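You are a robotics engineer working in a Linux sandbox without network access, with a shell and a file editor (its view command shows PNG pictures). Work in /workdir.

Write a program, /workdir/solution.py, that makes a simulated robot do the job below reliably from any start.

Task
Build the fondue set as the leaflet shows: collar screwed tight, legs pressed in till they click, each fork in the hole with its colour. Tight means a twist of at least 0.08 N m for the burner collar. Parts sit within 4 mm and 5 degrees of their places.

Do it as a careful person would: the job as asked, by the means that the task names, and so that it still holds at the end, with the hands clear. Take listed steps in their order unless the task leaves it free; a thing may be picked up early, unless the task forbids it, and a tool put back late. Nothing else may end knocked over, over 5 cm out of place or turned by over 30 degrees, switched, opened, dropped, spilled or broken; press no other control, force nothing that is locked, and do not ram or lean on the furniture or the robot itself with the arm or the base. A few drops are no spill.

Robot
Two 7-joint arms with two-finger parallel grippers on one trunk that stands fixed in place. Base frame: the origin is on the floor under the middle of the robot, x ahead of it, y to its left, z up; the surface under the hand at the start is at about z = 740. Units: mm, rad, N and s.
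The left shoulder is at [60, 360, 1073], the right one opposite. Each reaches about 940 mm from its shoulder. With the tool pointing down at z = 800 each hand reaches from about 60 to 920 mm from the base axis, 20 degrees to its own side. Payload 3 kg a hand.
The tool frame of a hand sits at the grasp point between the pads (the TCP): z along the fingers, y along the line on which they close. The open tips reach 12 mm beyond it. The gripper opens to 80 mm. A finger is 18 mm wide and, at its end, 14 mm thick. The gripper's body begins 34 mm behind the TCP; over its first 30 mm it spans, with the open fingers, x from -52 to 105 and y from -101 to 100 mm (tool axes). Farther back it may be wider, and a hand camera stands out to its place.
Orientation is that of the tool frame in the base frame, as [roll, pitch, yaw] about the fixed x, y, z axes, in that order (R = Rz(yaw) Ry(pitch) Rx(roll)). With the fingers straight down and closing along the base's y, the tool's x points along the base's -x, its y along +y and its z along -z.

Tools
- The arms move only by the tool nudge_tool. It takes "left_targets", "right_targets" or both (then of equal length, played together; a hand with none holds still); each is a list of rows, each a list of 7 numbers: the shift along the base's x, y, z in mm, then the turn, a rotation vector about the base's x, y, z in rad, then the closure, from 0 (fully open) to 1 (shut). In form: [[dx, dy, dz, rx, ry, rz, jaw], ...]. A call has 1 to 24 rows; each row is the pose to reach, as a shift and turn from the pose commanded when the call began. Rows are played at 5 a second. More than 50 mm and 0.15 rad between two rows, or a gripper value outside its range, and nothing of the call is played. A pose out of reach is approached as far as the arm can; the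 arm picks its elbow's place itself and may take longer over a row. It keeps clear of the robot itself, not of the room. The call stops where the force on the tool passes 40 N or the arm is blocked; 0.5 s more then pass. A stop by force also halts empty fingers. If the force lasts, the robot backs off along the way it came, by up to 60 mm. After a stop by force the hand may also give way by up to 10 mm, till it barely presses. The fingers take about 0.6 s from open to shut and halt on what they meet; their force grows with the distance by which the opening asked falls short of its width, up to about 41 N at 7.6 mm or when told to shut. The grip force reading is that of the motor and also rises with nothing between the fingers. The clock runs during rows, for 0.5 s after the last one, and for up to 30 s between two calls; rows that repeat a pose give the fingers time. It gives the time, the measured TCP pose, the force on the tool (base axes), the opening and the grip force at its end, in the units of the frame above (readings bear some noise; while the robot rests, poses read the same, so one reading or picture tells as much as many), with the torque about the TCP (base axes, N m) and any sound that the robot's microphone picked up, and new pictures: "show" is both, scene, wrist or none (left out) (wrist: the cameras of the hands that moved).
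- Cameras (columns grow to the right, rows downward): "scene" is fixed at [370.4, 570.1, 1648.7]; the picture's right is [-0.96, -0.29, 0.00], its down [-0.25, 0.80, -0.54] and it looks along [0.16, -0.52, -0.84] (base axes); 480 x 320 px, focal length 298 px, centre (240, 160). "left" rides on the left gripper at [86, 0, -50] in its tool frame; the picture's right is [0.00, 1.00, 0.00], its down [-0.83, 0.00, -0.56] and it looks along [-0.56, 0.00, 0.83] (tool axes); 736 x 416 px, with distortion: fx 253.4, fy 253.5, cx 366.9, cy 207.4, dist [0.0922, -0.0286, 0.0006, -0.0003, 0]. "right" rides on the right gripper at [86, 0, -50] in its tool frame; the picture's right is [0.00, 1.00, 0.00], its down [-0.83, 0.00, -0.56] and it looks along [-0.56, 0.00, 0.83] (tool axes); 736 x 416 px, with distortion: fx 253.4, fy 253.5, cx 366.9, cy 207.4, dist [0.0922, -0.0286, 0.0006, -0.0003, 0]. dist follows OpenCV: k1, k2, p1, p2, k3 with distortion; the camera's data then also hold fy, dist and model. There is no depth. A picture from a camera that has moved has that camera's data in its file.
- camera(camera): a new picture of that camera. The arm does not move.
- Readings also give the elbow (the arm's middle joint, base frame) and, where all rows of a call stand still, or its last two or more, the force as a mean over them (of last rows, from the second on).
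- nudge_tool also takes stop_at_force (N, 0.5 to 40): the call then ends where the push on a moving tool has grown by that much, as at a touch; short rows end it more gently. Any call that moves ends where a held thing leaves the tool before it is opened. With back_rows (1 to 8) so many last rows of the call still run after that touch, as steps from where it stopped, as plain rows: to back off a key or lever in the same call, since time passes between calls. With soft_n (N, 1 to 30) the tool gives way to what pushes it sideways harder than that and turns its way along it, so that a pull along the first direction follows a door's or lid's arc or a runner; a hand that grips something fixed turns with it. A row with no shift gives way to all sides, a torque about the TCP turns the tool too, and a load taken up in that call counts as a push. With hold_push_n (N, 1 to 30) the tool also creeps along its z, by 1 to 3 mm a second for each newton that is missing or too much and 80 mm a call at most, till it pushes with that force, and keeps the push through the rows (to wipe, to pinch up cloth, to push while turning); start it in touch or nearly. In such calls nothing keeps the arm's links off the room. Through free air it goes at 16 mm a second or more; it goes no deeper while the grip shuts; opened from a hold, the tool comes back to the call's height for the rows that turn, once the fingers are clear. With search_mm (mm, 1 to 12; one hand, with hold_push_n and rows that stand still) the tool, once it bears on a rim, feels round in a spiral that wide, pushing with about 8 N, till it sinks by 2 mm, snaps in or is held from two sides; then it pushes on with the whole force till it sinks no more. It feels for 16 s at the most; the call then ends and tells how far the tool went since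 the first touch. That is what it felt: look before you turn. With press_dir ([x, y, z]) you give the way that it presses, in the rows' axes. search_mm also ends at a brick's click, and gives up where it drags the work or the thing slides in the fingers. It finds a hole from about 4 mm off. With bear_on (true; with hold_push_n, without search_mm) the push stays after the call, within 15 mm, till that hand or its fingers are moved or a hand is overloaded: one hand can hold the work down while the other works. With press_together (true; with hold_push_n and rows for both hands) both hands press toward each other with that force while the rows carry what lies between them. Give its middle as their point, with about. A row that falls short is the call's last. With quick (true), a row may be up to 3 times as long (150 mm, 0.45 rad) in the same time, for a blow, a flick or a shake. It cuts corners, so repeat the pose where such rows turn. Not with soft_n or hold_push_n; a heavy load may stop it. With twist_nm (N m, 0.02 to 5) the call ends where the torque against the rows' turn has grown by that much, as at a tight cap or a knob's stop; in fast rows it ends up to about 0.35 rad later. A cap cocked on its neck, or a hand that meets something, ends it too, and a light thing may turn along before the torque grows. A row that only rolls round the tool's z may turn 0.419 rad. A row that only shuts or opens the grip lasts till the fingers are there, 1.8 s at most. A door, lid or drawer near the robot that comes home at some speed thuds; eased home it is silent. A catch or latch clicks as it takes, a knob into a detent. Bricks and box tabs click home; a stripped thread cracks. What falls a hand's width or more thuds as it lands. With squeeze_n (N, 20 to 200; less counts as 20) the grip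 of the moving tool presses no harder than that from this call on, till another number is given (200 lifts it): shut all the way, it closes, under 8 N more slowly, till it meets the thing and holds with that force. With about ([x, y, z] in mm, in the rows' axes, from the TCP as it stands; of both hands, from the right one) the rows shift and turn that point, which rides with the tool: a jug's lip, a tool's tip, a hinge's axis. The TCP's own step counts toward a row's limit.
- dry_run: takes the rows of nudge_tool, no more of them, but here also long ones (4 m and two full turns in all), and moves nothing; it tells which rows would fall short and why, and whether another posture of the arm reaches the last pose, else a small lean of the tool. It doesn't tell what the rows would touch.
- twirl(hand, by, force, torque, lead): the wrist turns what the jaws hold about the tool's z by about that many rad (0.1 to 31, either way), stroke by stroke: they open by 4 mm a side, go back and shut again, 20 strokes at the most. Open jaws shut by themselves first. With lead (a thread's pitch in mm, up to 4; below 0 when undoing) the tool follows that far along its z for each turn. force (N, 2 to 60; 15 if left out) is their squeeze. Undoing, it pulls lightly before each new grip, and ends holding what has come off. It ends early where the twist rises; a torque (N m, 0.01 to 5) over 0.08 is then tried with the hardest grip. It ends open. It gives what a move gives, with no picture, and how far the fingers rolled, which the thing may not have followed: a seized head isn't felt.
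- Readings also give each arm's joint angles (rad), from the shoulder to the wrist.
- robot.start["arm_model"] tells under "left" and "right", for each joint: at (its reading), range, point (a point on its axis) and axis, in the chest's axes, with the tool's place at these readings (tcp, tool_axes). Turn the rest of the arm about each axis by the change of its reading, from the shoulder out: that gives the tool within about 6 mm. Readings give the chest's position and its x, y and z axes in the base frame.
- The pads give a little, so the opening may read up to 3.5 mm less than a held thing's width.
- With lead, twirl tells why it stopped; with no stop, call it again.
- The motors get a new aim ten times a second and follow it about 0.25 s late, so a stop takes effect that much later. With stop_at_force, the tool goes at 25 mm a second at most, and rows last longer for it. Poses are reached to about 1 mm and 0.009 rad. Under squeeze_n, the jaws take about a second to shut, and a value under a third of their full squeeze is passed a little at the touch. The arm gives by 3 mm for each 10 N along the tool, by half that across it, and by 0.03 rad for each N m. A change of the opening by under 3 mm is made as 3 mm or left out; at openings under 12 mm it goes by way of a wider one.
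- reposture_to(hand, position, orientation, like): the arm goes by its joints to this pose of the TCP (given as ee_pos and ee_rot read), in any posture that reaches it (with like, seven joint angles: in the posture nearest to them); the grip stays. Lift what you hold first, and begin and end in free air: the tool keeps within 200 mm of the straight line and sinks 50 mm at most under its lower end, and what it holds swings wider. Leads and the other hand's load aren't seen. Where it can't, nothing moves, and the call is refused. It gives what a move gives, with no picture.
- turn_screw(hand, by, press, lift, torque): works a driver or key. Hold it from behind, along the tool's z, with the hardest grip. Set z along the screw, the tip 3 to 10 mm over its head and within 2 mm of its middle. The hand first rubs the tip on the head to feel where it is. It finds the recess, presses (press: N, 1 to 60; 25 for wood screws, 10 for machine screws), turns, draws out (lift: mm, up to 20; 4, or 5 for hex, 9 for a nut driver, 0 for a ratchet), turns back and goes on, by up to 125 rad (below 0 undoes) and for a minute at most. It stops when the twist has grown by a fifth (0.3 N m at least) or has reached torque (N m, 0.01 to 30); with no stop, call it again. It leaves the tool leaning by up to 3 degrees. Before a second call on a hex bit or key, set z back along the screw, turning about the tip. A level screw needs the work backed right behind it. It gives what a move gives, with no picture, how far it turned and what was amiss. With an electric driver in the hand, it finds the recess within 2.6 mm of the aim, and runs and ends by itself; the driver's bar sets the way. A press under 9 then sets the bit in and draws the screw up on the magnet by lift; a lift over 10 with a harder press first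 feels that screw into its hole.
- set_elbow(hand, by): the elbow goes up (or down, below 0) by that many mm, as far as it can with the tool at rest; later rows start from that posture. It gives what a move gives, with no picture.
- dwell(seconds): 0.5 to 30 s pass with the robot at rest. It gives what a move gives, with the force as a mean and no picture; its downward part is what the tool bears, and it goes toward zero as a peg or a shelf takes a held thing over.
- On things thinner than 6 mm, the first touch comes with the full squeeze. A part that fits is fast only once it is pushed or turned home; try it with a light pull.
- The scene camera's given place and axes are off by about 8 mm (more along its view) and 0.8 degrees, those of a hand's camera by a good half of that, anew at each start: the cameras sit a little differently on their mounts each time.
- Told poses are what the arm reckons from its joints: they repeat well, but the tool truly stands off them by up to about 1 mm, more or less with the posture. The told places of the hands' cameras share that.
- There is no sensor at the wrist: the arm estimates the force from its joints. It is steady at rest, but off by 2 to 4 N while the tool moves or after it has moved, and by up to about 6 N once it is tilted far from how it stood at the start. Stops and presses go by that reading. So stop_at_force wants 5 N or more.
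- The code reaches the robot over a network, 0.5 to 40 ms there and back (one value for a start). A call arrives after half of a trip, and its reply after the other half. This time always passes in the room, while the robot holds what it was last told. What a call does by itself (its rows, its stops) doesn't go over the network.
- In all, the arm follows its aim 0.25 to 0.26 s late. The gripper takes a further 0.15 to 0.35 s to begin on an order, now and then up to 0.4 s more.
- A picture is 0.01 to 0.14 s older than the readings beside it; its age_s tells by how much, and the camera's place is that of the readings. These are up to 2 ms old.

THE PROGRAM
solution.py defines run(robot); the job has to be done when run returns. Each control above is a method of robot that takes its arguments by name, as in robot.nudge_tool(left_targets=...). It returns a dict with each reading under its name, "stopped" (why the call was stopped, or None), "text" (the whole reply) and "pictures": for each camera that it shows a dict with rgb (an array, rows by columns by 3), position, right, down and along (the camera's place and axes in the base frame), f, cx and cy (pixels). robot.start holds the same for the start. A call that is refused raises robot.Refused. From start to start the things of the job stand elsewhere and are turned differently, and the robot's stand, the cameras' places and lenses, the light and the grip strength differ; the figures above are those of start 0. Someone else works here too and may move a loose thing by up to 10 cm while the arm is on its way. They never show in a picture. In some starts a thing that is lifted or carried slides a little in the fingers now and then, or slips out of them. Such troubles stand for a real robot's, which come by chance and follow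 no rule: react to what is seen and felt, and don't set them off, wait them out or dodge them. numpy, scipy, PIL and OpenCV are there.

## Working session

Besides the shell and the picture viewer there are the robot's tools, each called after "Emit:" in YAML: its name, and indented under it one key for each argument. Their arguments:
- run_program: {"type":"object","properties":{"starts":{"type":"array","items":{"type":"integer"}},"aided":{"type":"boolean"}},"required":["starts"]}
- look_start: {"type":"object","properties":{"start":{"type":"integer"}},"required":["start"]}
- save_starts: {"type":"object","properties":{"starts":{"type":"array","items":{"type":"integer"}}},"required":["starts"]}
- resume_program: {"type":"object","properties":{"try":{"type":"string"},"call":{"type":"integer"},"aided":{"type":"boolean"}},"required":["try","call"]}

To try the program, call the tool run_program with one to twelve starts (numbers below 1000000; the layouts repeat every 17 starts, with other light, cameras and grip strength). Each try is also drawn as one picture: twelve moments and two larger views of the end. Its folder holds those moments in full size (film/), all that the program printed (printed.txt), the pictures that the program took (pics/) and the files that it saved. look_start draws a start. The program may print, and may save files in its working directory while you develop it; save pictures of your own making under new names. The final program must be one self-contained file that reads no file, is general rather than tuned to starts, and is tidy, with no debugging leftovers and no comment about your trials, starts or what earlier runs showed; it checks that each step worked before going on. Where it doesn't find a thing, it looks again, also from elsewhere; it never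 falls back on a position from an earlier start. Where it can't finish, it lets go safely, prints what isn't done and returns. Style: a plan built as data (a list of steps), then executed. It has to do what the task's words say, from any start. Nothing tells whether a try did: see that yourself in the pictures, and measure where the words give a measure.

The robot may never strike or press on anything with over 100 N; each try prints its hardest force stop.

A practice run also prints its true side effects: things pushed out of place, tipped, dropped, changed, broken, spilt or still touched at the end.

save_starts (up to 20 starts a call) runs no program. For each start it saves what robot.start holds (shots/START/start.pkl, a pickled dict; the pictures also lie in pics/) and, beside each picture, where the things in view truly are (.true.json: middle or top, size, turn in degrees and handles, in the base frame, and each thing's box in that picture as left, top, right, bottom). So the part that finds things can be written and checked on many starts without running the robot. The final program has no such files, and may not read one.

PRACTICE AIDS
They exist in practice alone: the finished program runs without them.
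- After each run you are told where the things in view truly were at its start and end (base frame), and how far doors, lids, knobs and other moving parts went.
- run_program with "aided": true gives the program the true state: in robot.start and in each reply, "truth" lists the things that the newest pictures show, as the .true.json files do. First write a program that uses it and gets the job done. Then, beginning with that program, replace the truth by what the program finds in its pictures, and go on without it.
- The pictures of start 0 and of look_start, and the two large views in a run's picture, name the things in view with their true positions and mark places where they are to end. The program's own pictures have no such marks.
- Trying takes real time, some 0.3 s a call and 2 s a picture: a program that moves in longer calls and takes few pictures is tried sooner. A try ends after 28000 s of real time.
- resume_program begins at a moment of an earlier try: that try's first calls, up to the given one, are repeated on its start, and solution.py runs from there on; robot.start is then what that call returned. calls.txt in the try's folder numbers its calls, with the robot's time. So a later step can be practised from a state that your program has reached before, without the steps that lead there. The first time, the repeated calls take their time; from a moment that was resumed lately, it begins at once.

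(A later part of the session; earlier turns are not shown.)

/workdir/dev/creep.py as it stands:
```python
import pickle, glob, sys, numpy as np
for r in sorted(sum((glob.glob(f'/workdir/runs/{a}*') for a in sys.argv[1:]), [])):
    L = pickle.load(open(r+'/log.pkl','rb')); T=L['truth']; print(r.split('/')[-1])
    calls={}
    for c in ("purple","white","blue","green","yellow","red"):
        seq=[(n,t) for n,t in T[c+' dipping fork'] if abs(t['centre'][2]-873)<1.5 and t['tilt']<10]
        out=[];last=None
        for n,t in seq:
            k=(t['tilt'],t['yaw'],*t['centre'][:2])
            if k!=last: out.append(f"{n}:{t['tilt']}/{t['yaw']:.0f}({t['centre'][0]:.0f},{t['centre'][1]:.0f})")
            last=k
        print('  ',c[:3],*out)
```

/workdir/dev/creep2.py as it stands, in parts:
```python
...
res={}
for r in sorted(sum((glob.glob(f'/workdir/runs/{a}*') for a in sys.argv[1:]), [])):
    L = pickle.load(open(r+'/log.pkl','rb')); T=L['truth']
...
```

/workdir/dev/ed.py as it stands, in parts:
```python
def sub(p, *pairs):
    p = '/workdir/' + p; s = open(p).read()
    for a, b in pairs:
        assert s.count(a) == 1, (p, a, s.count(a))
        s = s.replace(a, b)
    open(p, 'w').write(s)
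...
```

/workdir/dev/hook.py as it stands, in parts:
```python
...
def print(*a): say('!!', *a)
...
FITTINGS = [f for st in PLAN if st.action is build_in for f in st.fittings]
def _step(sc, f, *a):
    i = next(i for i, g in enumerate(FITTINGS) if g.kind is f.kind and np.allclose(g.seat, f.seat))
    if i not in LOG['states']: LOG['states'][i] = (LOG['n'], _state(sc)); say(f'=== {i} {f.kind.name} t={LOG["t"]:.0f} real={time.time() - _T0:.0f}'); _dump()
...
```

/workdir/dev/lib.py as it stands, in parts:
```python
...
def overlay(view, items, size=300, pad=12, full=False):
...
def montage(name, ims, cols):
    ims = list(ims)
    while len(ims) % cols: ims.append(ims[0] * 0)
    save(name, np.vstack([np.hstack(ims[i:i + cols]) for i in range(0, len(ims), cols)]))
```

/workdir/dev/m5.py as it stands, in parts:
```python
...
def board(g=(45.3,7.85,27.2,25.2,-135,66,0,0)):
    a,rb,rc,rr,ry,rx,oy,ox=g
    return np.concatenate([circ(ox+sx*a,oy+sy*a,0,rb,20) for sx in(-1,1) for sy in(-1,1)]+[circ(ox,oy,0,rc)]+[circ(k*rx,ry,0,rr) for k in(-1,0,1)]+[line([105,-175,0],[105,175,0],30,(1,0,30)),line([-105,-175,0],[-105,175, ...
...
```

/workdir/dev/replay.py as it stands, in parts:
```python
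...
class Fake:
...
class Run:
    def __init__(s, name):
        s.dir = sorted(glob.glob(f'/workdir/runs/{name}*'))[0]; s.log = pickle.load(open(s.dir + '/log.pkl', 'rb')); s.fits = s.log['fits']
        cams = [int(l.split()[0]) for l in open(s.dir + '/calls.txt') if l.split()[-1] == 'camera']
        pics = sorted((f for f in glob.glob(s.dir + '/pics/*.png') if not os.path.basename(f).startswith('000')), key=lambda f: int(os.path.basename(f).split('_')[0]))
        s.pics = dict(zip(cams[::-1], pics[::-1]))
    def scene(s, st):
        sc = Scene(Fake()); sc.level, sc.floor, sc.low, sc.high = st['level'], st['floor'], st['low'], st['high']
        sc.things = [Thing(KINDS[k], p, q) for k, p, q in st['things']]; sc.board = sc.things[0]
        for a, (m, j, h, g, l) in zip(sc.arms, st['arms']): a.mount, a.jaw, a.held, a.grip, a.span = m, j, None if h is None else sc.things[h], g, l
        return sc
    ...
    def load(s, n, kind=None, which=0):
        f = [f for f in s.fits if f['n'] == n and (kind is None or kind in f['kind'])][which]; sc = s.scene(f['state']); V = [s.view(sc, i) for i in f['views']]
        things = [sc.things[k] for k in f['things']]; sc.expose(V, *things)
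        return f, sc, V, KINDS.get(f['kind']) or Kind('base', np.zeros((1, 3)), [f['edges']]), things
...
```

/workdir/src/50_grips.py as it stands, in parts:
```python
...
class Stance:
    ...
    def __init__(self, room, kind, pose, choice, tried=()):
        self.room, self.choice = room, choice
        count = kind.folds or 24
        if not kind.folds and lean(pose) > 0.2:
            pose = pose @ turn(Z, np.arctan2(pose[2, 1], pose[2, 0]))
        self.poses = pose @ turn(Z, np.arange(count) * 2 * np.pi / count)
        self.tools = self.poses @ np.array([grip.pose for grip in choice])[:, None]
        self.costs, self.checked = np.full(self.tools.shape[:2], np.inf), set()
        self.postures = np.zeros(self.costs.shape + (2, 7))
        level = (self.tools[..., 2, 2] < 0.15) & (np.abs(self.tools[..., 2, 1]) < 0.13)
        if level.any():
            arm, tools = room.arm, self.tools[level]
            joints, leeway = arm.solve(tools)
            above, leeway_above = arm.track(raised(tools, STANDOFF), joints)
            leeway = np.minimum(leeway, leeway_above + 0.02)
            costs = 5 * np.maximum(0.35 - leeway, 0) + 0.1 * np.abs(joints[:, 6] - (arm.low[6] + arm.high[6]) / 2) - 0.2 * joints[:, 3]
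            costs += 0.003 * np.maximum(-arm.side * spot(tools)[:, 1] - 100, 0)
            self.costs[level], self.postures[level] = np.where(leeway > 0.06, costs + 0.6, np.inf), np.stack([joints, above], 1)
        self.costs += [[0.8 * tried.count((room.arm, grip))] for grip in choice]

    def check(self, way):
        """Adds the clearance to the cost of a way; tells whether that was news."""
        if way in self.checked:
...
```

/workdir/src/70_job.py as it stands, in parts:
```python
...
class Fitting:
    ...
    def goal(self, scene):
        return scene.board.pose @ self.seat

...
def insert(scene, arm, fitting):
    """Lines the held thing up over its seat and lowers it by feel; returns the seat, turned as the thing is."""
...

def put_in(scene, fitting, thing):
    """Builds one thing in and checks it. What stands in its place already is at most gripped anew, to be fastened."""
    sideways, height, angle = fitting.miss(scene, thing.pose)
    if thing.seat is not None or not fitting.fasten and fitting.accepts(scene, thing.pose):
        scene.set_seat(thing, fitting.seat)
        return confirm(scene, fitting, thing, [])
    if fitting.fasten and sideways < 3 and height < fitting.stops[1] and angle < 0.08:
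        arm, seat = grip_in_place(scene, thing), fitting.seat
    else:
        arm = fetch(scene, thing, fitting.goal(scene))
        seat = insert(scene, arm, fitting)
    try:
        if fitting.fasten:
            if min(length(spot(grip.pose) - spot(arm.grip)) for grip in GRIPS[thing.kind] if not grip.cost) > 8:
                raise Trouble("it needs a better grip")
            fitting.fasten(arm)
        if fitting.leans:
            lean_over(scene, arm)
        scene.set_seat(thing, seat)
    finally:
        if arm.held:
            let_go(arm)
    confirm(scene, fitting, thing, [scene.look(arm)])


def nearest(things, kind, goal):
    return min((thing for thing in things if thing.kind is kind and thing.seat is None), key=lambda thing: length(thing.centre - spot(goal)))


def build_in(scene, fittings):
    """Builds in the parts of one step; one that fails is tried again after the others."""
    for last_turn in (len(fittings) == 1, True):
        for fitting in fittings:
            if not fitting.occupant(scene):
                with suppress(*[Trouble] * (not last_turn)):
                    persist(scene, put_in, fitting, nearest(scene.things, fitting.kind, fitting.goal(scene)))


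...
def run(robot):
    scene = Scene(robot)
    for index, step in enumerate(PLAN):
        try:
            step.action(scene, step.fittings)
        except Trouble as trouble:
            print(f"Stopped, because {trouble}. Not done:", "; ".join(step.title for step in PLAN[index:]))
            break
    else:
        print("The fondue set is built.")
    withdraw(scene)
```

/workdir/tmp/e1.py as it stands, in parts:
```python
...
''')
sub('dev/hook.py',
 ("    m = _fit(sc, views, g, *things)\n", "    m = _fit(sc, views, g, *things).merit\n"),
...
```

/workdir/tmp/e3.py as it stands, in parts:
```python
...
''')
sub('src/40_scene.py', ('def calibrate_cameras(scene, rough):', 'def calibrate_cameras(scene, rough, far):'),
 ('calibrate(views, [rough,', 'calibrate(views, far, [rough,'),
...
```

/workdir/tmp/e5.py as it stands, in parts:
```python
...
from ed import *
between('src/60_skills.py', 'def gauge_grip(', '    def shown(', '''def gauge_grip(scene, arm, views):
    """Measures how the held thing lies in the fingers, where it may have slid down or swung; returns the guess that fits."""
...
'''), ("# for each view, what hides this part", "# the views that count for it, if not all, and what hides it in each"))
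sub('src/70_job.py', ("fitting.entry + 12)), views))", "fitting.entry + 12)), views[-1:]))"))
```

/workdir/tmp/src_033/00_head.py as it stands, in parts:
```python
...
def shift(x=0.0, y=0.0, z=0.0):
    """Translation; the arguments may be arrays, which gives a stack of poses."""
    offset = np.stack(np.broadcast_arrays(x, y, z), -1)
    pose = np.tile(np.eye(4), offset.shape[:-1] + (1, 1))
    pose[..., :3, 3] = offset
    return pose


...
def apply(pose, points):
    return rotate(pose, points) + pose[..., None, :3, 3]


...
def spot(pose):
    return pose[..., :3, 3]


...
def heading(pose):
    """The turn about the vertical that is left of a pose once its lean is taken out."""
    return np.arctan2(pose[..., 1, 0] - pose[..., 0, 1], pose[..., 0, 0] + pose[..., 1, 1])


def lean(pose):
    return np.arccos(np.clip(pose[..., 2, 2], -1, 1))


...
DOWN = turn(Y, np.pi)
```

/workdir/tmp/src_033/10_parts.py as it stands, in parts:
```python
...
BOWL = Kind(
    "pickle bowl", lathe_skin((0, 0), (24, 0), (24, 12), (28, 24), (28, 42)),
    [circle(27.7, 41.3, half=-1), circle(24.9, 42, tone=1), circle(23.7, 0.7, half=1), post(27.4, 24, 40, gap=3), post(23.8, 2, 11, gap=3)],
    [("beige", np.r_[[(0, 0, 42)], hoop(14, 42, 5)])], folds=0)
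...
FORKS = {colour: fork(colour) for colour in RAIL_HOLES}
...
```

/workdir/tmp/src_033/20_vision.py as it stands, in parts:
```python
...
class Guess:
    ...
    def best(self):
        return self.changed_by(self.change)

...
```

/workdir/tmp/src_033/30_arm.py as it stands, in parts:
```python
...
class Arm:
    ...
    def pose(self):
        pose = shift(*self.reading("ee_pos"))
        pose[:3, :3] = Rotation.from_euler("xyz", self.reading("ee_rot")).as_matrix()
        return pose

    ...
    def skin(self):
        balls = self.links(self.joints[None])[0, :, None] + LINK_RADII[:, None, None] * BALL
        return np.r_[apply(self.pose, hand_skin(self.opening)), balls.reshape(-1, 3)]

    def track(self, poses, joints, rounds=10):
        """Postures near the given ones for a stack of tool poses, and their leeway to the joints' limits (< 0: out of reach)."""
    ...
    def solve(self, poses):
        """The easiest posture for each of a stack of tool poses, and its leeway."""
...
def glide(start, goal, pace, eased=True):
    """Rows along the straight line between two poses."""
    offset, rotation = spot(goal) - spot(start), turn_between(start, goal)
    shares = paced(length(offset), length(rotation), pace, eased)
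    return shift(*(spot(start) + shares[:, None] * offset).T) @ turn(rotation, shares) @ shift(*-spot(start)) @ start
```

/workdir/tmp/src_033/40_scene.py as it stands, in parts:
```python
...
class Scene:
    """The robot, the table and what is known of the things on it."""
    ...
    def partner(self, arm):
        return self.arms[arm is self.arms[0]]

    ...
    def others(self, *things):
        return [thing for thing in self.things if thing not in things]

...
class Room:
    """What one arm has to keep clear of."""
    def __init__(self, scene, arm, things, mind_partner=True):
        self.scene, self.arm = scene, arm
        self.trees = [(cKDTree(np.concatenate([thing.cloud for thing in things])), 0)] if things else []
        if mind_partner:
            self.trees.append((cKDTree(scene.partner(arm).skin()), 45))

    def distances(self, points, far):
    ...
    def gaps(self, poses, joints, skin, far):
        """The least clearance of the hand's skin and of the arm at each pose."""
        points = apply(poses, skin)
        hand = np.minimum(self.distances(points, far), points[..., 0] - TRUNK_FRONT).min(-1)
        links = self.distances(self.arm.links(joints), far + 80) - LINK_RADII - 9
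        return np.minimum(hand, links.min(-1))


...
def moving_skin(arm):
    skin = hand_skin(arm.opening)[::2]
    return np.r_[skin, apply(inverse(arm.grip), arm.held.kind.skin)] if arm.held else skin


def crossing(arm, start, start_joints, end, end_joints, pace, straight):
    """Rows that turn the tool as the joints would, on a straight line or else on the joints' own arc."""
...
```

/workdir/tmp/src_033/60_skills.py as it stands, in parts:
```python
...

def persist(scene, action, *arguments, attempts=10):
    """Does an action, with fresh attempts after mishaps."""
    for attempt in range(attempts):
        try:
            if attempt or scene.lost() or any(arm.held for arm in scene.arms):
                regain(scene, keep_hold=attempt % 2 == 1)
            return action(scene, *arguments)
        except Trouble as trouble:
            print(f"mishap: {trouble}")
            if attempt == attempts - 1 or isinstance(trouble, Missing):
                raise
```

```bash
cd /workdir; grep -v '    fit' runs/034_start69/log.txt | awk '/=== 16/,/=== 18/' | cut -c1-200; echo; grep -v '    fit' runs/034_start68/log.txt | awk -F'[][]' '$2>=205 && $2<=262' | cut -c1-200; python3 dev/creep.py 034_start69
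```

```text
[256] === 16 blue fork t=550 real=937
[256]   pick left [585. 408. 761.] cost 5.5 grip [  7.   0. 200.] z [-1.  0. -0.] q [-0.14  0.07 -0.    2.61 -0.    0.46 -0.27]
[266]   picked: op 10.2 F [0.2 1.1 2.6] M [-0.27  0.    0.17]
[268]   set down at [415. 420. 746.]
[276]    l {'stop_at_force': 6} [414.9 328.5 754.6] F [0.7 1.  0.8] op 10.2 | stopped in row 7 
[278]   pick right [415. 420. 747.] cost 2.8 grip [ 10.   0. 175.] z [-0.96  0.   -0.28] q [ 1.07  0.93  0.03  1.28  0.17  0.69 -0.6 ]
[301]   picked: op 10.6 F [-0.6 -0.4  0.9] M [ 0.12 -0.09  0.  ]
[303]   insert
[322]    r {'stop_at_force': 7} [563.6 156.5 941.3] F [-0.6  0.1  1.5] op 10.6 | stopped in row 10 
[322] !! mishap: the left arm finds no way
[324]   insert
[334]    r {'stop_at_force': 7} [562.3 156.9 942.8] F [-1.3  0.2  3.4] op 10.6 | stopped in row 10 
[334] !! mishap: the left arm finds no way
[336]    r {} [550.4  85.  989.4] F [-1.2  0.1  0. ] op 0.0 | stopped in row 6 (right hand): the held thing left the tool; the commanded pose is now the measured one
[357]     fallen blue fork 2 160 0.11 [579. 161. 871.] 1 (2.2, [579.0, 161.0, 873.0], 5)
[360]     fallen blue fork 3 30 0.09 [579. 160. 869.] 3 (4.0, [579.0, 161.0, 873.0], 5)
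[377]     fallen blue fork 4 160 0.12 [580. 162. 870.] 1 (3.4, [579.0, 161.0, 873.0], 5)
[380]     fallen blue fork 5 30 0.11 [579. 160. 869.] 4 (3.7, [579.0, 161.0, 873.0], 5)
[380]   found again blue fork [578.6 160.3 869.4] lean 4 board [ 18. 151. 104.] (3.7, [579.0, 161.0, 873.0], 5)
[392] === 17 green fork t=917 real=1450
[392]   pick left [568. 273. 760.] cost 4.8 grip [ 10.   0. 150.] z [-0.96  0.   -0.28] q [ 0.21  0.12 -0.04  2.67 -0.05  0.07  0.08]
[403]   picked: op 10.6 F [-0.3  2.2  1.9] M [-0.3   0.02 -0.08]
[405]   set down at [415. 455. 746.]
[414]    l {'stop_at_force': 6} [414.9 497.8 756.5] F [1.9 2.2 2.4] op 10.6 | stopped in row 7 
[416]   pick left [415. 455. 747.] cost 1.6 grip [ 10.   0. 175.] z [-0.96  0.   -0.28] q [-0.45  0.04 -0.04  2.65  0.44  0.62 -2.43]
[424]   picked: op 10.6 F [2.  1.7 2.1] M [-0.02  0.   -0.12]
[426]   insert
[444]    l {'stop_at_force': 7} [537.5 154.9 941. ] F [2.6 6.5 0.7] op 10.6 | stopped in row 9 
[447]   inserted at [ 0.39  0.62 -0.15] F [ 0.9  4.6 -1.2]
[449]    l {'stop_at_force': 6} [533.4 159.2 941.4] F [ 2.7  4.3 -2.1] op 10.6 | stopped in row 4 
[459] === 18 yellow fork t=1054 real=1657

[216]    l {'stop_at_force': 7} [693.1 114.4 966.4] F [2.6 0.8 1.8] op 10.5 | stopped in row 10 
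[220]   inserted at [-1.56 -0.02 -0.14] F [2.3 0.2 1.7]
[222]    l {'stop_at_force': 6} [687.8 115.9 966.6] F [4.3 0.1 1.7] op 10.5 | stopped in row 4 
[232] === 16 blue fork t=520 real=789
[232]   pick left [537. 387. 761.] cost 6.5 grip [ 10.   0. 200.] z [-0.88  0.   -0.48] q [-1.85  0.47  1.39  2.73 -2.12  0.19  1.43]
[233] !! mishap: the left arm finds no way
[233]   pick left [537. 387. 761.] cost 2.7 grip [ 10.   0. 150.] z [-0.96  0.   -0.28] q [-0.27  0.05  0.26  2.77  0.37  0.04 -0.47]
[245]   picked: op 10.5 F [ 1.7 -0.1  0.8] M [-0.1   0.22  0.37]
[247]   set down at [715. 560. 747.]
[252]    l {'stop_at_force': 6} [672.7 560.3 756.9] F [ 1.4  0.5 -0.4] op 10.5 | stopped in row 7 
[254]   pick left [715. 560. 747.] cost 2.5 grip [ 10.   0. 200.] z [-0.96  0.   -0.28] q [-0.39  0.41  0.06  2.22  0.27  0.25 -0.59]
034_start69
   pur 171:1/113(625,154) 172:0/113(625,154) 173:1/113(625,154) 174:1/114(625,154) 176:1/114(628,155) 177:2/114(630,154) 241:3/114(630,151) 242:5/113(630,147) 243:5/113(629,147) 244:5/113(630,147) 324:7/112(632,147) 336:7/112(633,162) 337:7/112(632,162)
   whi 241:1/114(599,155) 246:1/114(597,156) 247:2/114(595,157) 248:2/114(594,157) 323:2/113(594,157) 324:7/112(591,147) 336:7/112(607,162) 337:7/112(606,162)
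   blu 322:1/98(573,154) 334:0/98(572,154) 335:0/98(572,155) 337:5/158(579,161)
   gre 444:1/112(547,155) 445:0/112(546,155) 449:1/113(544,158) 450:3/112(543,159) 494:3/112(542,159) 540:3/112(542,160)
   yel 492:0/108(521,155) 494:0/109(521,155) 497:1/110(518,155) 498:2/110(517,155) 499:2/110(516,155)
   red 539:1/109(495,156) 540:1/109(495,155) 541:1/110(495,155) 544:1/112(492,154) 545:3/112(490,153)
```

```bash
cd /workdir/dev; cat lib.py | head -20; cat > fk4.py <<'E'
from replay import *
R = Run('034_start69'); L = R.log
for key in ('r322', 'r334'):
    n, st = L['states'][key]; sc = R.scene(st)
    for k in sorted(L['reads']):
        if k <= n: sc.arms[0].readings.update(L['reads'][k])
    arm = sc.arms[0]; print(n, 'left', spot(arm.pose), arm.pose[:3, 2], arm.joints, 'right', spot(sc.arms[1].pose), sc.arms[1].joints)
    room = Room(sc, arm, sc.others(None)); skin = moving_skin(arm)
    home = shift(370, 620, sc.level + 360) @ DOWN; post = arm.solve(home[None])[0][0]; print('home', post)
    for nm, r in (('all', room), ('things', Room(sc, arm, sc.others(None), False)), ('partner', Room(sc, arm, []))):
        print(nm, r.gaps(arm.pose[None], arm.joints[None], skin, 60))
    ends, postures = np.array([arm.pose, home]), np.array([arm.joints, post]); heights = spot(ends)[:, 2]
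    for rise, (straight, pull) in product((0, 30, 65, 110, 170, 240), ((True, 0), (False, 0), (False, 0.15))):
        vias = ends.copy(); vias[:, :2, 3] += pull * (arm.shoulder[:2] + (420, 0) - spot(ends)[:, :2]); vias[:, 2, 3] = heights.max() + rise
        tops, lee = arm.track(vias, postures)
        if lee.min() < 0.02: print(rise, straight, pull, 'leeway', lee); continue
        up = glide(arm.pose, vias[0], 44); rising = np.linspace(postures[0], tops[0], len(up))
        across, joints = crossing(arm, vias[0], tops[0], vias[1], tops[1], 44, straight); joints, lee = arm.track(across, joints)
        print(rise, straight, pull, 'lee %.2f' % lee.min(), 'up %.0f' % room.gaps(up, rising, skin, 10).min(), 'across %.0f' % room.gaps(across, joints, skin, 35).min())
    break
for k in range(303, 323):
    if k in L['reads']: r = L['reads'][k]; print(k, np.array(r['left_ee_pos']), np.array(r['left_joint angles']), np.array(r['right_ee_pos']))
E
OMP_NUM_THREADS=1 python3 fk4.py
```

```text
import sys, glob, pickle, time, os
for _f in sorted(glob.glob('/workdir/src/*.py')):
    exec(compile(open(_f).read(), _f, 'exec'), globals())
np.set_printoptions(precision=2, suppress=True, linewidth=200)
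def save(n, im): cv2.imwrite(f'/workdir/tmp/{n}.png', np.ascontiguousarray(im[..., ::-1]))
NOM = np.array([[0, -.8274, -.5616, 86], [1, 0, 0, 0], [0, -.5616, .8274, -50], [0, 0, 0, 1.]])
def P4(p, R):
    M = np.eye(4); M[:3, :3] = R; M[:3, 3] = p; return M
def fingers0(op):
    f = np.r_[box_skin((-10, 0, -6), (10, 14, 12)), box_skin((-10, 4, -20), (10, 20, -6)), box_skin((-10, 6, -36), (10, 26, -20))] + (0, op / 2, 0)
    return np.r_[f, f * (1, -1, 1), box_skin((-22, -101, -60), (22, 101, -34))]
CALS = pickle.load(open('/workdir/dev/cals.pkl', 'rb'))
def dataset(s, cal=True):
    D, T, A = pickle.load(open(glob.glob(f'/workdir/runs/00[67]_start{s}/data.pkl')[0], 'rb'))
    out = []
    for tag, h, P, pose, op in D:
        e = CALS[s][4:10] if h == 'left' else CALS[s][10:16]
        tool = P4(*pose)
        v = View(P, tool, NOM @ twist(np.r_[e[:3], e[3:] / 100]) if cal else NOM, h, apply(tool, fingers0(op))); v.tag = tag
        v.hide_behind(np.zeros((0, 3)), 10); out.append(v)
322 left [650.6 282.2 941.3] [-0.32 -0.56 -0.77] [-0.15  0.51  0.13  1.72  0.53  1.35 -2.35] right [563.6 156.5 941.3] [ 1.02  0.67 -0.01  1.69 -1.56  1.16 -0.83]
home [-0.7  -0.46 -0.    2.46 -0.    1.14 -0.7 ]
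all [8.89]
things [60.]
partner [8.89]
0 True 0 lee 0.57 up 6 across 35
0 False 0 lee 0.57 up 6 across 35
0 False 0.15 lee 0.55 up 4 across 35
30 True 0 lee 0.64 up 6 across 35
30 False 0 lee 0.64 up 6 across 35
30 False 0.15 lee 0.61 up 4 across 35
65 True 0 lee 0.72 up 6 across 35
65 False 0 lee 0.72 up 6 across 35
65 False 0.15 lee 0.69 up 4 across 35
110 True 0 lee 0.81 up 6 across 35
110 False 0 lee 0.80 up 6 across 35
110 False 0.15 lee 0.81 up 5 across 35
170 True 0 lee 0.58 up 6 across 35
170 False 0 lee 0.56 up 6 across 35
170 False 0.15 lee 0.72 up 5 across 35
240 True 0 leeway [-1.    1.25]
240 False 0 leeway [-1.    1.25]
240 False 0.15 lee 0.33 up 5 across 35
304 [ 370.1  619.4 1099.9] [-0.67 -0.47 -0.03  2.47 -0.01  1.14 -0.68] [ 424.7  248.  1025.5]
305 [ 370.   619.4 1099.9] [-0.67 -0.47 -0.03  2.47 -0.01  1.14 -0.68] [452.8 180.  996.7]
306 [ 370.1  619.3 1100. ] [-0.67 -0.47 -0.03  2.47 -0.01  1.14 -0.68] [500.1 114.5 993.4]
307 [ 369.9  619.5 1099.9] [-0.67 -0.47 -0.03  2.47 -0.02  1.13 -0.68] [ 548.1   80.7 1027.2]
308 [ 370.   619.3 1099.9] [-0.67 -0.47 -0.03  2.47 -0.01  1.13 -0.68] [ 548.1   80.4 1027.3]
309 [ 370.   619.5 1100. ] [-0.67 -0.47 -0.03  2.47 -0.02  1.13 -0.68] [ 564.8  157.  1031.5]
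311 [ 467.6  500.9 1130.1] [-0.39 -0.32 -0.02  2.24  0.19  1.35 -1.16] [ 564.4  157.  1031.6]
312 [ 580.4  366.4 1129.9] [-0.2   0.04  0.02  1.87  0.44  1.53 -1.8 ] [ 564.4  157.  1031.7]
313 [ 651.7  282.2 1018.2] [-0.16  0.42  0.13  1.66  0.53  1.49 -2.29] [ 564.4  156.9 1031.6]
314 [650.6 282.2 941.4] [-0.15  0.51  0.13  1.72  0.53  1.35 -2.35] [ 564.7  156.8 1031.6]
315 [650.6 282.2 941.4] [-0.15  0.51  0.13  1.72  0.53  1.35 -2.35] [ 564.6  156.9 1031.5]
317 [650.6 282.2 941.4] [-0.15  0.51  0.13  1.72  0.53  1.35 -2.35] [563.5 156.2 993.8]
320 [650.6 282.2 941.3] [-0.15  0.51  0.13  1.72  0.53  1.35 -2.35] [563.8 156.3 990.3]
321 [650.6 282.2 941.4] [-0.15  0.51  0.13  1.72  0.53  1.35 -2.35] [563.3 156.1 958.6]
322 [650.6 282.2 941.3] [-0.15  0.51  0.13  1.72  0.53  1.35 -2.35] [563.6 156.5 941.3]
```

```bash
cd /workdir/dev; cat > fk5.py <<'E'
from replay import *
sc = Scene(Fake()); D = []
for r in sorted(sum((glob.glob(f'/workdir/runs/{a}*') for a in sys.argv[1:]), [])):
    L = pickle.load(open(r + '/log.pkl', 'rb')); best = []
    ns = [int(l[1:l.index(']')]) for l in open(r + '/log.txt') if "'stop_at_force': 7" in l]
    for n in ns:
        sc.arms[0].readings.update(L['reads'][n]); d = cKDTree(sc.arms[0].skin()).query(sc.arms[1].skin())[0].min(); best.append((round(d), n))
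    print(r[-11:], sorted(best)[:4])
E
OMP_NUM_THREADS=1 python3 fk5.py 027 033 034; cd ..; grep -v '    fit' runs/033_start50/log.txt | awk -F'[][]' '$2>=500 && $2<=760' | cut -c1-170
```

```text
027_start38 [(65, 727), (66, 768), (69, 547), (73, 371)]
027_start39 [(66, 740), (75, 390), (82, 696), (84, 584)]
027_start40 [(45, 797), (62, 403), (63, 353), (66, 477)]
027_start41 [(76, 721), (81, 546), (83, 761), (93, 381)]
027_start42 [(71, 794), (73, 411), (74, 173), (74, 179)]
027_start43 [(54, 749), (60, 690), (70, 332), (97, 502)]
033_start50 [(58, 415), (60, 1001), (75, 1046), (77, 591)]
033_start51 [(66, 394), (67, 805), (78, 563), (79, 628)]
033_start52 [(51, 559), (54, 743), (63, 791), (70, 394)]
033_start53 [(70, 365), (70, 714), (75, 710), (77, 529)]
033_start54 [(58, 747), (60, 423), (60, 671), (73, 861)]
033_start62 [(64, 556), (67, 523), (83, 279), (86, 1009)]
033_start63 [(76, 375), (79, 527), (91, 782), (99, 594)]
033_start65 [(63, 425), (90, 583), (93, 832), (100, 710)]
033_start66 [(71, 755), (77, 798), (80, 840), (82, 418)]
034_start68 [(52, 376), (57, 148), (62, 216), (99, 432)]
034_start69 [(53, 322), (53, 334), (57, 444), (60, 171)]
034_start70 [(60, 440), (63, 169), (64, 266), (66, 315)]
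034_start71 [(56, 322), (61, 246), (63, 167), (105, 427)]
034_start72 [(66, 328), (66, 411), (67, 370), (72, 156)]
034_start73 [(69, 242), (70, 173), (87, 321), (103, 414)]
[500]    r {'stop_at_force': 7} [ 699.6 -258.9  803.6] F [ 0.9 -0.3  1.6] op 3.8 | stopped in row 5 
[503]    r {'stop_at_force': 7} [ 700.4 -259.5  803.5] F [ 0.1 -0.8  0.8] op 3.8 | stopped in row 5 
[506]    r {'stop_at_force': 7} [ 701.3 -258.5  803.5] F [ 0.4 -0.5  1.6] op 3.8 | stopped in row 5 
[509]    r {'stop_at_force': 7} [ 701.4 -256.7  803.6] F [ 0.2 -1.6  0.6] op 3.8 | stopped in row 6 
[512]    r {'stop_at_force': 7} [ 699.8 -256.7  803.5] F [ 1.4 -0.7  0.2] op 3.8 | stopped in row 5 
[515]    r {'stop_at_force': 7} [ 698.3 -256.7  803.4] F [ 1.3 -0.4  1.3] op 3.8 | stopped in row 5 
[518]    r {'stop_at_force': 7} [ 698.7 -258.1  803.6] F [ 1.2 -1.1  1.4] op 3.8 | stopped in row 5 
[521]    r {'stop_at_force': 7} [ 699.2 -259.7  803.2] F [-0.2 -1.8  1.3] op 3.8 | stopped in row 5 
[524]    r {'stop_at_force': 7} [ 699.8 -260.5  803.3] F [ 1.  -0.7  0.8] op 3.8 | stopped in row 5 
[527]    r {'stop_at_force': 7} [ 701.4 -260.1  803.6] F [ 0.9 -1.2  1.3] op 3.8 | stopped in row 5 
[537]    r {'stop_at_force': 7} [ 700.2 -257.9  803.7] F [ 0.  -0.7  0.7] op 3.8 | stopped in row 5 
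[540]    r {'stop_at_force': 7} [ 701.7 -258.4  803.6] F [ 0.1 -0.3  1.1] op 3.8 | stopped in row 5 
[543]    r {'stop_at_force': 7} [ 701.6 -257.8  803.5] F [ 1.1 -0.1  0.5] op 3.8 | stopped in row 5 
[546]    r {'stop_at_force': 7} [ 699.3 -257.   803.7] F [ 1.1 -0.4  0.4] op 3.8 | stopped in row 5 
[549]    r {'stop_at_force': 7} [ 699.9 -258.4  803.4] F [ 0.2 -1.3  0.2] op 3.8 | stopped in row 5 
[552]    r {'stop_at_force': 7} [ 701.  -259.1  803.6] F [ 0.2 -0.5  1. ] op 3.8 | stopped in row 5 
[555]    r {'stop_at_force': 7} [ 702.9 -257.9  803.5] F [ 0.4 -0.7  0.2] op 3.8 | stopped in row 5 
[558]    r {'stop_at_force': 7} [ 702.3 -256.5  803.4] F [ 0.6 -0.3  0.9] op 3.8 | stopped in row 5 
[561]    r {'stop_at_force': 7} [ 701.  -255.8  803.7] F [0.5 0.9 0. ] op 3.8 | stopped in row 5 
[564]    r {'stop_at_force': 7} [ 699.3 -256.3  803.3] F [ 0.1 -1.3  1.1] op 3.8 | stopped in row 5 
[567]    r {'stop_at_force': 7} [ 698.9 -258.4  803.2] F [ 0.9 -0.1  1.3] op 3.8 | stopped in row 5 
[570]    r {'stop_at_force': 7} [ 699.5 -259.5  803.5] F [-0.4 -1.2  0.3] op 3.8 | stopped in row 5 
[573]    r {'stop_at_force': 7} [ 701.  -259.7  803.3] F [ 0.8 -1.2  0.9] op 3.8 | stopped in row 5 
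[576]    r {'stop_at_force': 7} [ 701.9 -259.8  803.3] F [ 0.6 -0.6  1.2] op 3.8 | stopped in row 5 
[577] !! mishap: it does not go in
[578]   insert
[585]    r {'stop_at_force': 7} [ 700.9 -258.7  803.2] F [0.1 0.2 1.1] op 3.6 | stopped in row 6 
[588]    r {'stop_at_force': 7} [ 700.7 -258.3  803.5] F [0.1 0.  1.7] op 3.6 | stopped in row 5 
[591]    r {'stop_at_force': 7} [ 700.2 -257.2  803.3] F [ 0.8 -0.2  0.4] op 3.6 | stopped in row 5 
[594]    r {'stop_at_force': 7} [ 699.1 -257.6  803.2] F [0.2 0.  0.1] op 3.6 | stopped in row 5 
[597]    r {'stop_at_force': 7} [ 700.2 -258.5  803.1] F [ 0.5 -0.6 -0.1] op 3.6 | stopped in row 5 
[600]    r {'stop_at_force': 7} [ 700.1 -259.   803.2] F [ 0.9 -0.1  0.8] op 3.6 | stopped in row 6 
[607]    r {'stop_at_force': 7} [ 700.7 -258.1  803.5] F [ 0.2 -0.8  0.3] op 3.6 | stopped in row 5 
[610]    r {'stop_at_force': 7} [ 701.7 -258.   803.7] F [ 0.9  0.2 -0.3] op 3.6 | stopped in row 5 
[613]    r {'stop_at_force': 7} [ 701.  -257.1  803.4] F [ 0.7 -0.9  0.7] op 3.6 | stopped in row 5 
[616]    r {'stop_at_force': 7} [ 700.  -257.6  803.6] F [ 0.1 -0.4  0.9] op 3.6 | stopped in row 5 
[619]    r {'stop_at_force': 7} [ 699.6 -258.7  803.5] F [0.3 0.7 0.7] op 3.6 | stopped in row 5 
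[622]    r {'stop_at_force': 7} [ 700.7 -259.3  803.1] F [0.3 0.8 0.5] op 3.6 | stopped in row 5 
[625]    r {'stop_at_force': 7} [ 702.2 -257.6  803.5] F [ 0.1 -0.6  1.1] op 3.6 | stopped in row 5 
[628]    r {'stop_at_force': 7} [ 702.1 -257.5  803.3] F [ 0.5 -0.5  1.6] op 3.6 | stopped in row 5 
[631]    r {'stop_at_force': 7} [ 701.2 -256.5  803.3] F [ 0.4 -0.6  1.4] op 3.6 | stopped in row 5 
[634]    r {'stop_at_force': 7} [ 698.8 -257.3  803.4] F [ 0.2 -0.9  0.3] op 3.6 | stopped in row 5 
[637]    r {'stop_at_force': 7} [ 698.8 -258.5  802.9] F [ 1.  -0.6  0.5] op 3.6 | stopped in row 5 
[640]    r {'stop_at_force': 7} [ 698.9 -259.6  802.8] F [-0.1  0.3  0.6] op 3.6 | stopped in row 5 
[643]    r {'stop_at_force': 7} [ 700.6 -260.1  803.3] F [ 1.8 -0.2  0.8] op 3.6 | stopped in row 5 
[646]    r {'stop_at_force': 7} [ 702.4 -259.8  803.3] F [ 0.3 -1.  -0.1] op 3.6 | stopped in row 5 
[655]    r {'stop_at_force': 7} [ 701.5 -259.2  803.6] F [ 0.8 -0.5 -0.3] op 3.6 | stopped in row 5 
[658]    r {'stop_at_force': 7} [ 702.1 -258.9  803.8] F [ 0.7 -1.1 -0.5] op 3.6 | stopped in row 5 
[661]    r {'stop_at_force': 7} [ 700.7 -257.8  803.8] F [ 0.4 -0.8  0.8] op 3.6 | stopped in row 5 
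[664]    r {'stop_at_force': 7} [ 700.  -258.4  803.4] F [ 1.3 -0.7  0.6] op 3.6 | stopped in row 5 
[667]    r {'stop_at_force': 7} [ 700.2 -259.8  803.4] F [ 0.6 -1.1  0.1] op 3.6 | stopped in row 5 
[670]    r {'stop_at_force': 7} [ 700.5 -260.1  803.3] F [ 0.2 -1.4  2. ] op 3.6 | stopped in row 5 
[673]    r {'stop_at_force': 7} [ 702.7 -258.7  803.6] F [-0.1 -0.2  1.1] op 3.6 | stopped in row 5 
[676]    r {'stop_at_force': 7} [ 701.7 -257.8  803.2] F [ 1.  -0.6 -0.2] op 3.6 | stopped in row 5 
[679]    r {'stop_at_force': 7} [ 701.5 -257.3  803.5] F [ 0.7 -1.4  1.4] op 3.6 | stopped in row 5 
[682]    r {'stop_at_force': 7} [ 699.6 -257.9  803.2] F [ 0.1 -1.8  0.3] op 3.6 | stopped in row 5 
[685]    r {'stop_at_force': 7} [ 699.1 -258.3  803.3] F [ 0.9 -0.6  0.9] op 3.6 | stopped in row 5 
[688]    r {'stop_at_force': 7} [ 699.5 -260.5  803.3] F [ 0.3 -0.6  0.6] op 3.6 | stopped in row 5 
[691]    r {'stop_at_force': 7} [ 700.4 -260.9  803.7] F [ 0.6 -0.8  0.2] op 3.6 | stopped in row 5 
[694]    r {'stop_at_force': 7} [ 701.5 -260.1  803.3] F [-0.1 -0.1  0.9] op 3.6 | stopped in row 5 
[695] !! mishap: it does not go in
[696]   set down at [ 715. -350.  761.]
[702]    r {'stop_at_force': 6} [ 693.6 -337.1  778.2] F [ 0.6 -0.4  0.1] op 3.6 | stopped in row 7 
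[704]   pick right [ 715. -350.  761.] cost 1.0 grip [ 0. 26. 39.] z [-0.  0. -1.] q [-0.01  0.61  0.    1.71  0.    0.83 -0.8 ]
[716]   picked: op 5.5 F [-1.6 -0.8  4.6] M [ 0.54  0.21 -0.03]
[719]   GRIP changed [-1.06 -0.3  -1.46] [4.92 0.01 1.89] op 5.3
[719]   insert
[725]    r {'stop_at_force': 7} [ 732.2 -243.1  792.6] F [ 0.1 -0.4  0.6] op 5.3 | stopped in row 9 
[725]   inserted at [ 0.37 -0.12  0.94] F [ 0.1 -0.4  0.6]
[728] === 12 pickle bowl t=1405 real=2331
[728]   pick left [831. 116. 761.] cost 1.7 grip [ 0. 26. 39.] z [-0.  0. -1.] q [ 0.32  1.04  0.    0.94  0.    1.16 -0.99]
[743]   picked: op 4.5 F [-0.8  0.   3.9] M [ 0.12 -0.4  -0.1 ]
[746]   GRIP changed [ 0.06 -0.74 -1.99] [5.1  0.86 0.05] op 4.3
[746]   insert
[754]    l {'stop_at_force': 7} [ 550.9 -244.4  793.3] F [ 0.5 -1.4 -0.5] op 3.9 | stopped in row 10 
[754]   inserted at [-0.23  0.31  0.43] F [ 0.5 -1.4 -0.5]
[757] === 13 fork rail t=1461 real=2408
[757]   pick left [831. 306. 762.] cost 4.1 grip [-85.   0.  38.] z [ 0.34  0.   -0.94] q [-0.13  0.82  0.04  1.37  0.4   0.93 -1.62]
```

```bash
cd /workdir; awk -F'[][]' '$2>=428 && $2<=600' runs/033_start50/log.txt | grep -v "stop_at_force': 7" | cut -c1-150 | tail -52
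```

```text
[435]     fit board x1 0.75 d [ 0.19 -0.42  0.36] [ 0.1 -0.   0. ]
[435]     fit base x1 0.75 d [ 0.02 -0.01  0.13] [ 0. -0. -0.]
[437]     fit pickle bowl x1 0.60 d [ 0.09 -0.08 -0.51] [ 0.6 -0.1 -0.3]
[437]     fit pickle bowl x1 0.58 d [ 0.03 -0.65 -0.49] [ 0.   0.6 -0.1]
[437]     fit board x1 0.74 d [-0.05  0.1   0.14] [0.1 0.1 0. ]
[437]     fit base x1 0.74 d [0.01 0.01 0.05] [ 0.  0. -0.]
[439]   inserted at [ 0.37 -0.26  0.46] F [1.8 0.  1.8]
[442]     fit board x1 0.80 d [0.13 0.22 0.04] [-0.  -0.1 -0. ]
[442]     fit pickle bowl x1 0.81 d [ 0.01 -0.58  1.02] [ 0.2  0.1 -0. ]
[442] === 11 pickle bowl t=953 real=1532
[442]   pick right [ 844. -261.  761.] cost 1.2 grip [ 0. 26. 39.] z [ 0.  0. -1.] q [ 0.15  0.94  0.    1.12 -0.    1.08 -0.9 ]
[446]     fit pickle bowl x1 0.73 d [ 0.11  0.18 -0.23] [ 0. -0.  0.]
[446]     fit pickle bowl x1 0.74 d [ 0.07  0.03 -0.16] [ 0. -0.  0.]
[448]     fit pickle bowl x1 0.58 d [ 0.13 -0.12 -0.03] [ 0.1 -0.1 -0. ]
[448]     fit pickle bowl x2 0.64 d [ 0.03  0.11 -0.09] [ 0.  -0.1 -0. ]
[450]     fit pickle bowl x1 0.61 d [-0.05  0.07  0.24] [-0.1  0.  -0.1]
[450]     fit pickle bowl x2 0.60 d [ 0.01 -0.09 -0.02] [ 0. -0. -0.]
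[451]   picked: op 4.1 F [ 0.7 -1.4  4.7] M [-0.02  0.   -0.08]
[454]     fit pickle bowl x1 0.49 d [-0.51  0.58 -0.97] [-4.5  0.4 -1.2]
[454]     fit pickle bowl x1 0.38 d [-0.09  0.27  2.36] [-4.2  3.4 -1.4]
[454]   GRIP changed [-0.51  0.58 -0.97] [-4.52  0.42 -1.17] op 3.9
[454]   insert
[459]     fit pickle bowl x1 0.67 d [ 0.73  0.6  -1.45] [-1.1  0.   1.2]
[459]     fit pickle bowl x1 0.67 d [ 0.73  0.6  -1.45] [-1.1  0.   1.2]
[459]     fit board x1 0.70 d [ 2.09 -0.48  0.56] [-0.1 -0.1 -0.4]
[459]     fit base x1 0.70 d [ 0.33 -0.04  0.27] [-0. -0.  0.]
[461]     fit pickle bowl x1 0.58 d [ 0.3  -0.11 -0.75] [-1.  -0.2  0.6]
[461]     fit pickle bowl x1 0.58 d [ 0.3  -0.11 -0.75] [-1.  -0.2  0.6]
[461]     fit board x1 0.60 d [ 2.02 -0.07  0.37] [-0.1  0.2  0.4]
[461]     fit base x1 0.59 d [ 0.07 -0.03  0.15] [-0.  0.  0.]
[463]     fit pickle bowl x1 0.60 d [-0.1   0.11  0.17] [ 0.3  0.1 -0.2]
[463]     fit pickle bowl x1 0.60 d [-0.1   0.11  0.17] [ 0.3  0.1 -0.2]
[463]     fit board x1 0.59 d [0.54 0.14 0.16] [-0.1  0.1 -0. ]
[463]     fit base x1 0.58 d [ 0.03 -0.    0.06] [-0.  0. -0.]
[486]     fit pickle bowl x2 0.58 d [ 0.05 -0.07 -0.25] [-0.1  0.   0. ]
[486]     fit pickle bowl x2 0.59 d [ 0.04  0.06 -0.12] [ 0.3 -0.8  0.4]
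[486]     fit board x1 0.58 d [ 0.3  -0.37 -0.12] [-0.1 -0.   0. ]
[486]     fit base x2 0.56 d [-0.07 -0.03 -0.03] [-0. -0.  0.]
[535]     fit pickle bowl x3 0.60 d [-0.23  0.05  0.06] [ 0.1  0.3 -0.5]
[535]     fit pickle bowl x3 0.60 d [-0.29  0.14 -0.24] [ 0.1 -0.8 -0.2]
[535]     fit board x1 0.55 d [0.56 0.1  0.19] [ 0.1  0.  -0.1]
[535]     fit base x3 0.54 d [-0.09  0.02  0.08] [0. 0. 0.]
[577] !! mishap: it does not go in
[578]   insert
[581]     fit pickle bowl x1 0.60 d [-0.07 -0.06  0.25] [-0.1  0.6 -0.3]
[581]     fit pickle bowl x1 0.60 d [-0.07 -0.06  0.25] [-0.1  0.6 -0.3]
[581]     fit board x1 0.61 d [-1.45  0.32  0.2 ] [-0.  -0.1  0.1]
[581]     fit base x1 0.62 d [-0.07  0.    0.08] [-0. -0.  0.]
[583]     fit pickle bowl x1 0.55 d [-0.03 -0.08  0.04] [-0.1 -0.1 -0. ]
[583]     fit pickle bowl x1 0.55 d [-0.03 -0.08  0.04] [-0.1 -0.1 -0. ]
[583]     fit board x1 0.54 d [ 0.69 -0.16 -0.13] [-0.   0.  -0.1]
[583]     fit base x1 0.54 d [ 0.04 -0.01 -0.05] [-0. -0. -0.]
```

```bash
cd /workdir/dev; cat > fk6.py <<'E'
from replay import *
R = Run('033_start50'); ims = []
for n in (442, 459, 461, 463, 535, 583, 723):
    fs = [f for f in R.fits if abs(f['n'] - n) <= (n == 723) and f['kind'] == 'board']
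    if not fs: continue
    f, sc, V, kind, th = R.load(fs[0]['n'], 'board', 0)
    held = sc.arms[1].held
    t = [t for k, t in R.log['truth']['pickle bowl'] if k == f['n']]
    print(f['n'], 'board', spot(f['pose']), '->', spot(f['best']), np.degrees(heading(f['best'])).round(1), 'recess', apply(f['best'], [(66, -135, 0)])[0], 'held', held and held.centre, [x['centre'] for x in t if x['centre'][2] > 780])
    if n in (459, 463): ims.append(overlay(V[0], [(kind, f['best'])] + [(BOWL, held.pose)], 700, pad=15, full=True))
montage('a', ims, 1)
E
OMP_NUM_THREADS=1 python3 fk6.py
```

```text
442 board [ 641.45 -101.72  765.35] -> [ 641.58 -101.49  765.39] 0.0 recess [ 707.63 -236.47  765.27] held None []
459 board [ 641.58 -101.49  765.39] -> [ 643.67 -101.96  765.96] -0.3 recess [ 708.85 -237.36  766.12] held [ 708.99 -237.64  832.96] [[709.0, -239.0, 834.0]]
461 board [ 643.67 -101.96  765.96] -> [ 645.7  -102.02  766.33] 0.1 recess [ 711.92 -236.91  766.58] held [ 709.35 -238.08  794.46] [[709.0, -238.0, 795.0]]
463 board [ 645.7  -102.02  766.33] -> [ 646.25 -101.87  766.49] 0.1 recess [ 712.46 -236.77  766.82] held [ 711.63 -236.87  794.39] [[712.0, -238.0, 795.0]]
535 board [ 646.54 -102.23  766.37] -> [ 647.11 -102.14  766.55] 0.1 recess [ 713.3  -237.05  766.92] held [ 713.55 -238.49  792.11] [[713.0, -239.0, 792.0]]
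583 board [ 645.65 -101.82  766.75] -> [ 646.34 -101.98  766.63] 0.1 recess [ 712.56 -236.87  767.14] held [ 711.25 -235.91  794.75] [[711.0, -236.0, 795.0]]
723 board [ 641.69 -101.64  765.98] -> [ 641.49 -101.76  765.58] 0.0 recess [ 707.52 -236.74  765.34] held [ 708.44 -236.71  793.88] [[709.0, -237.0, 794.0]]
```

View /workdir/tmp/a.png

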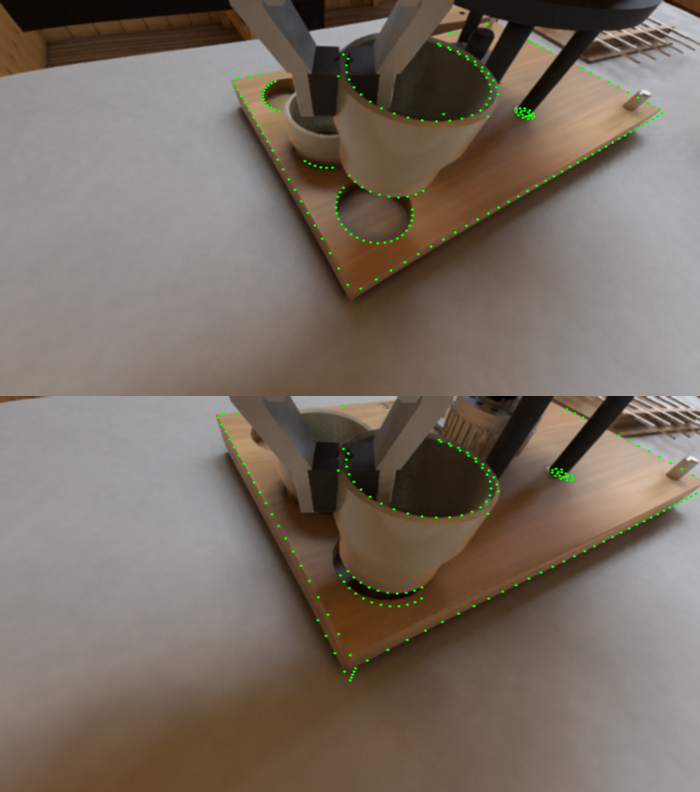

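```bash
cd /workdir; python3 - <<'E'
import sys
sys.path.insert(0,'dev')
from ed import sub
sub('src/40_scene.py',
("""            self.trees.append((cKDTree(scene.partner(arm).skin()), 45))
""", """            partner = cKDTree(scene.partner(arm).skin())
            berth = np.clip(partner.query(arm.skin())[0].min() - 25, 15, 45)       # narrower if the arms are close already
            self.trees.append((partner, berth))
"""))
sub('src/50_grips.py',
("""        self.costs += [[0.8 * tried.count((room.arm, grip))] for grip in choice]
""", """        self.costs += [[0.8 * tried.count((room.arm, grip))] for grip in choice]
        if kind in FORKS.values() and lean(pose) < 0.2:     # a fork stands steadiest if the hand is in line with the rail
            self.costs += 6 * np.abs(self.tools[..., :3, 1] @ room.scene.board.pose[:3, 0])
"""))
sub('src/60_skills.py',
('''def persist(scene, action, *arguments, attempts=10):
    """Does an action, with fresh attempts after mishaps."""''', '''def persist(scene, action, thing, *arguments, attempts=10):
    """Does something to a thing, with fresh attempts after mishaps."""'''),
("return action(scene, *arguments)", "return action(scene, thing, *arguments)"),
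('print(f"mishap: {trouble}")', 'print(f"Mishap with the {thing.kind.name}: {trouble}.")'))
sub('src/70_job.py',
("def put_in(scene, fitting, thing):", "def put_in(scene, thing, fitting):"),
("persist(scene, put_in, fitting, nearest(scene.things, fitting.kind, fitting.goal(scene)))", "persist(scene, put_in, nearest(scene.things, fitting.kind, fitting.goal(scene)), fitting)"),
("""        except Trouble as trouble:
            print(f"Stopped, because""", """        except Exception as trouble:        # whatever it was, the hands still have to let go and get clear
            print(f"Stopped, because"""))
sub('dev/hook.py', ("def _step(sc, f, *a):", "def _step(sc, th, f):"))
E
grep -n "put_in\|persist" dev/*.py | grep -v "^dev/hook" | cut -c1-160; dev/build.sh dev/hook.py; cd dev; OMP_NUM_THREADS=1 python3 fk4.py 2>&1 | head -8; (OMP_NUM_THREADS=1 python3 fake.py 2 | tail -4) & (OMP_NUM_THREADS=1 python3 fake.py 5 | tail -4); wait
```

```text
dev/drops.py:36:            try: persist(sc, put_in, f, th, attempts=7); say('RESULT ok', f.kind.name)
dev/t43.py:25:    try: persist(sc, put_in, f, t, attempts=2); ok = 'ok'
dev/x_pot.py:10:        persist(sc, put_in, f, pot, attempts=3); report('placed')
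2222 solution.py
322 left [650.6 282.2 941.3] [-0.32 -0.56 -0.77] [-0.15  0.51  0.13  1.72  0.53  1.35 -2.35] right [563.6 156.5 941.3] [ 1.02  0.67 -0.01  1.69 -1.56  1.16 -0.83]
home [-0.7  -0.46 -0.    2.46 -0.    1.14 -0.7 ]
all [26.35]
things [60.]
partner [26.35]
0 True 0 lee 0.57 up 10 across 35
0 False 0 lee 0.57 up 10 across 35
0 False 0.15 lee 0.55 up 10 across 35
    return layer[v, u]
           ~~~~~^^^^^^
TypeError: 'NoneType' object is not subscriptable
 | 352s sim 49s
    return layer[v, u]
           ~~~~~^^^^^^
TypeError: 'NoneType' object is not subscriptable
 | 405s sim 60s
```

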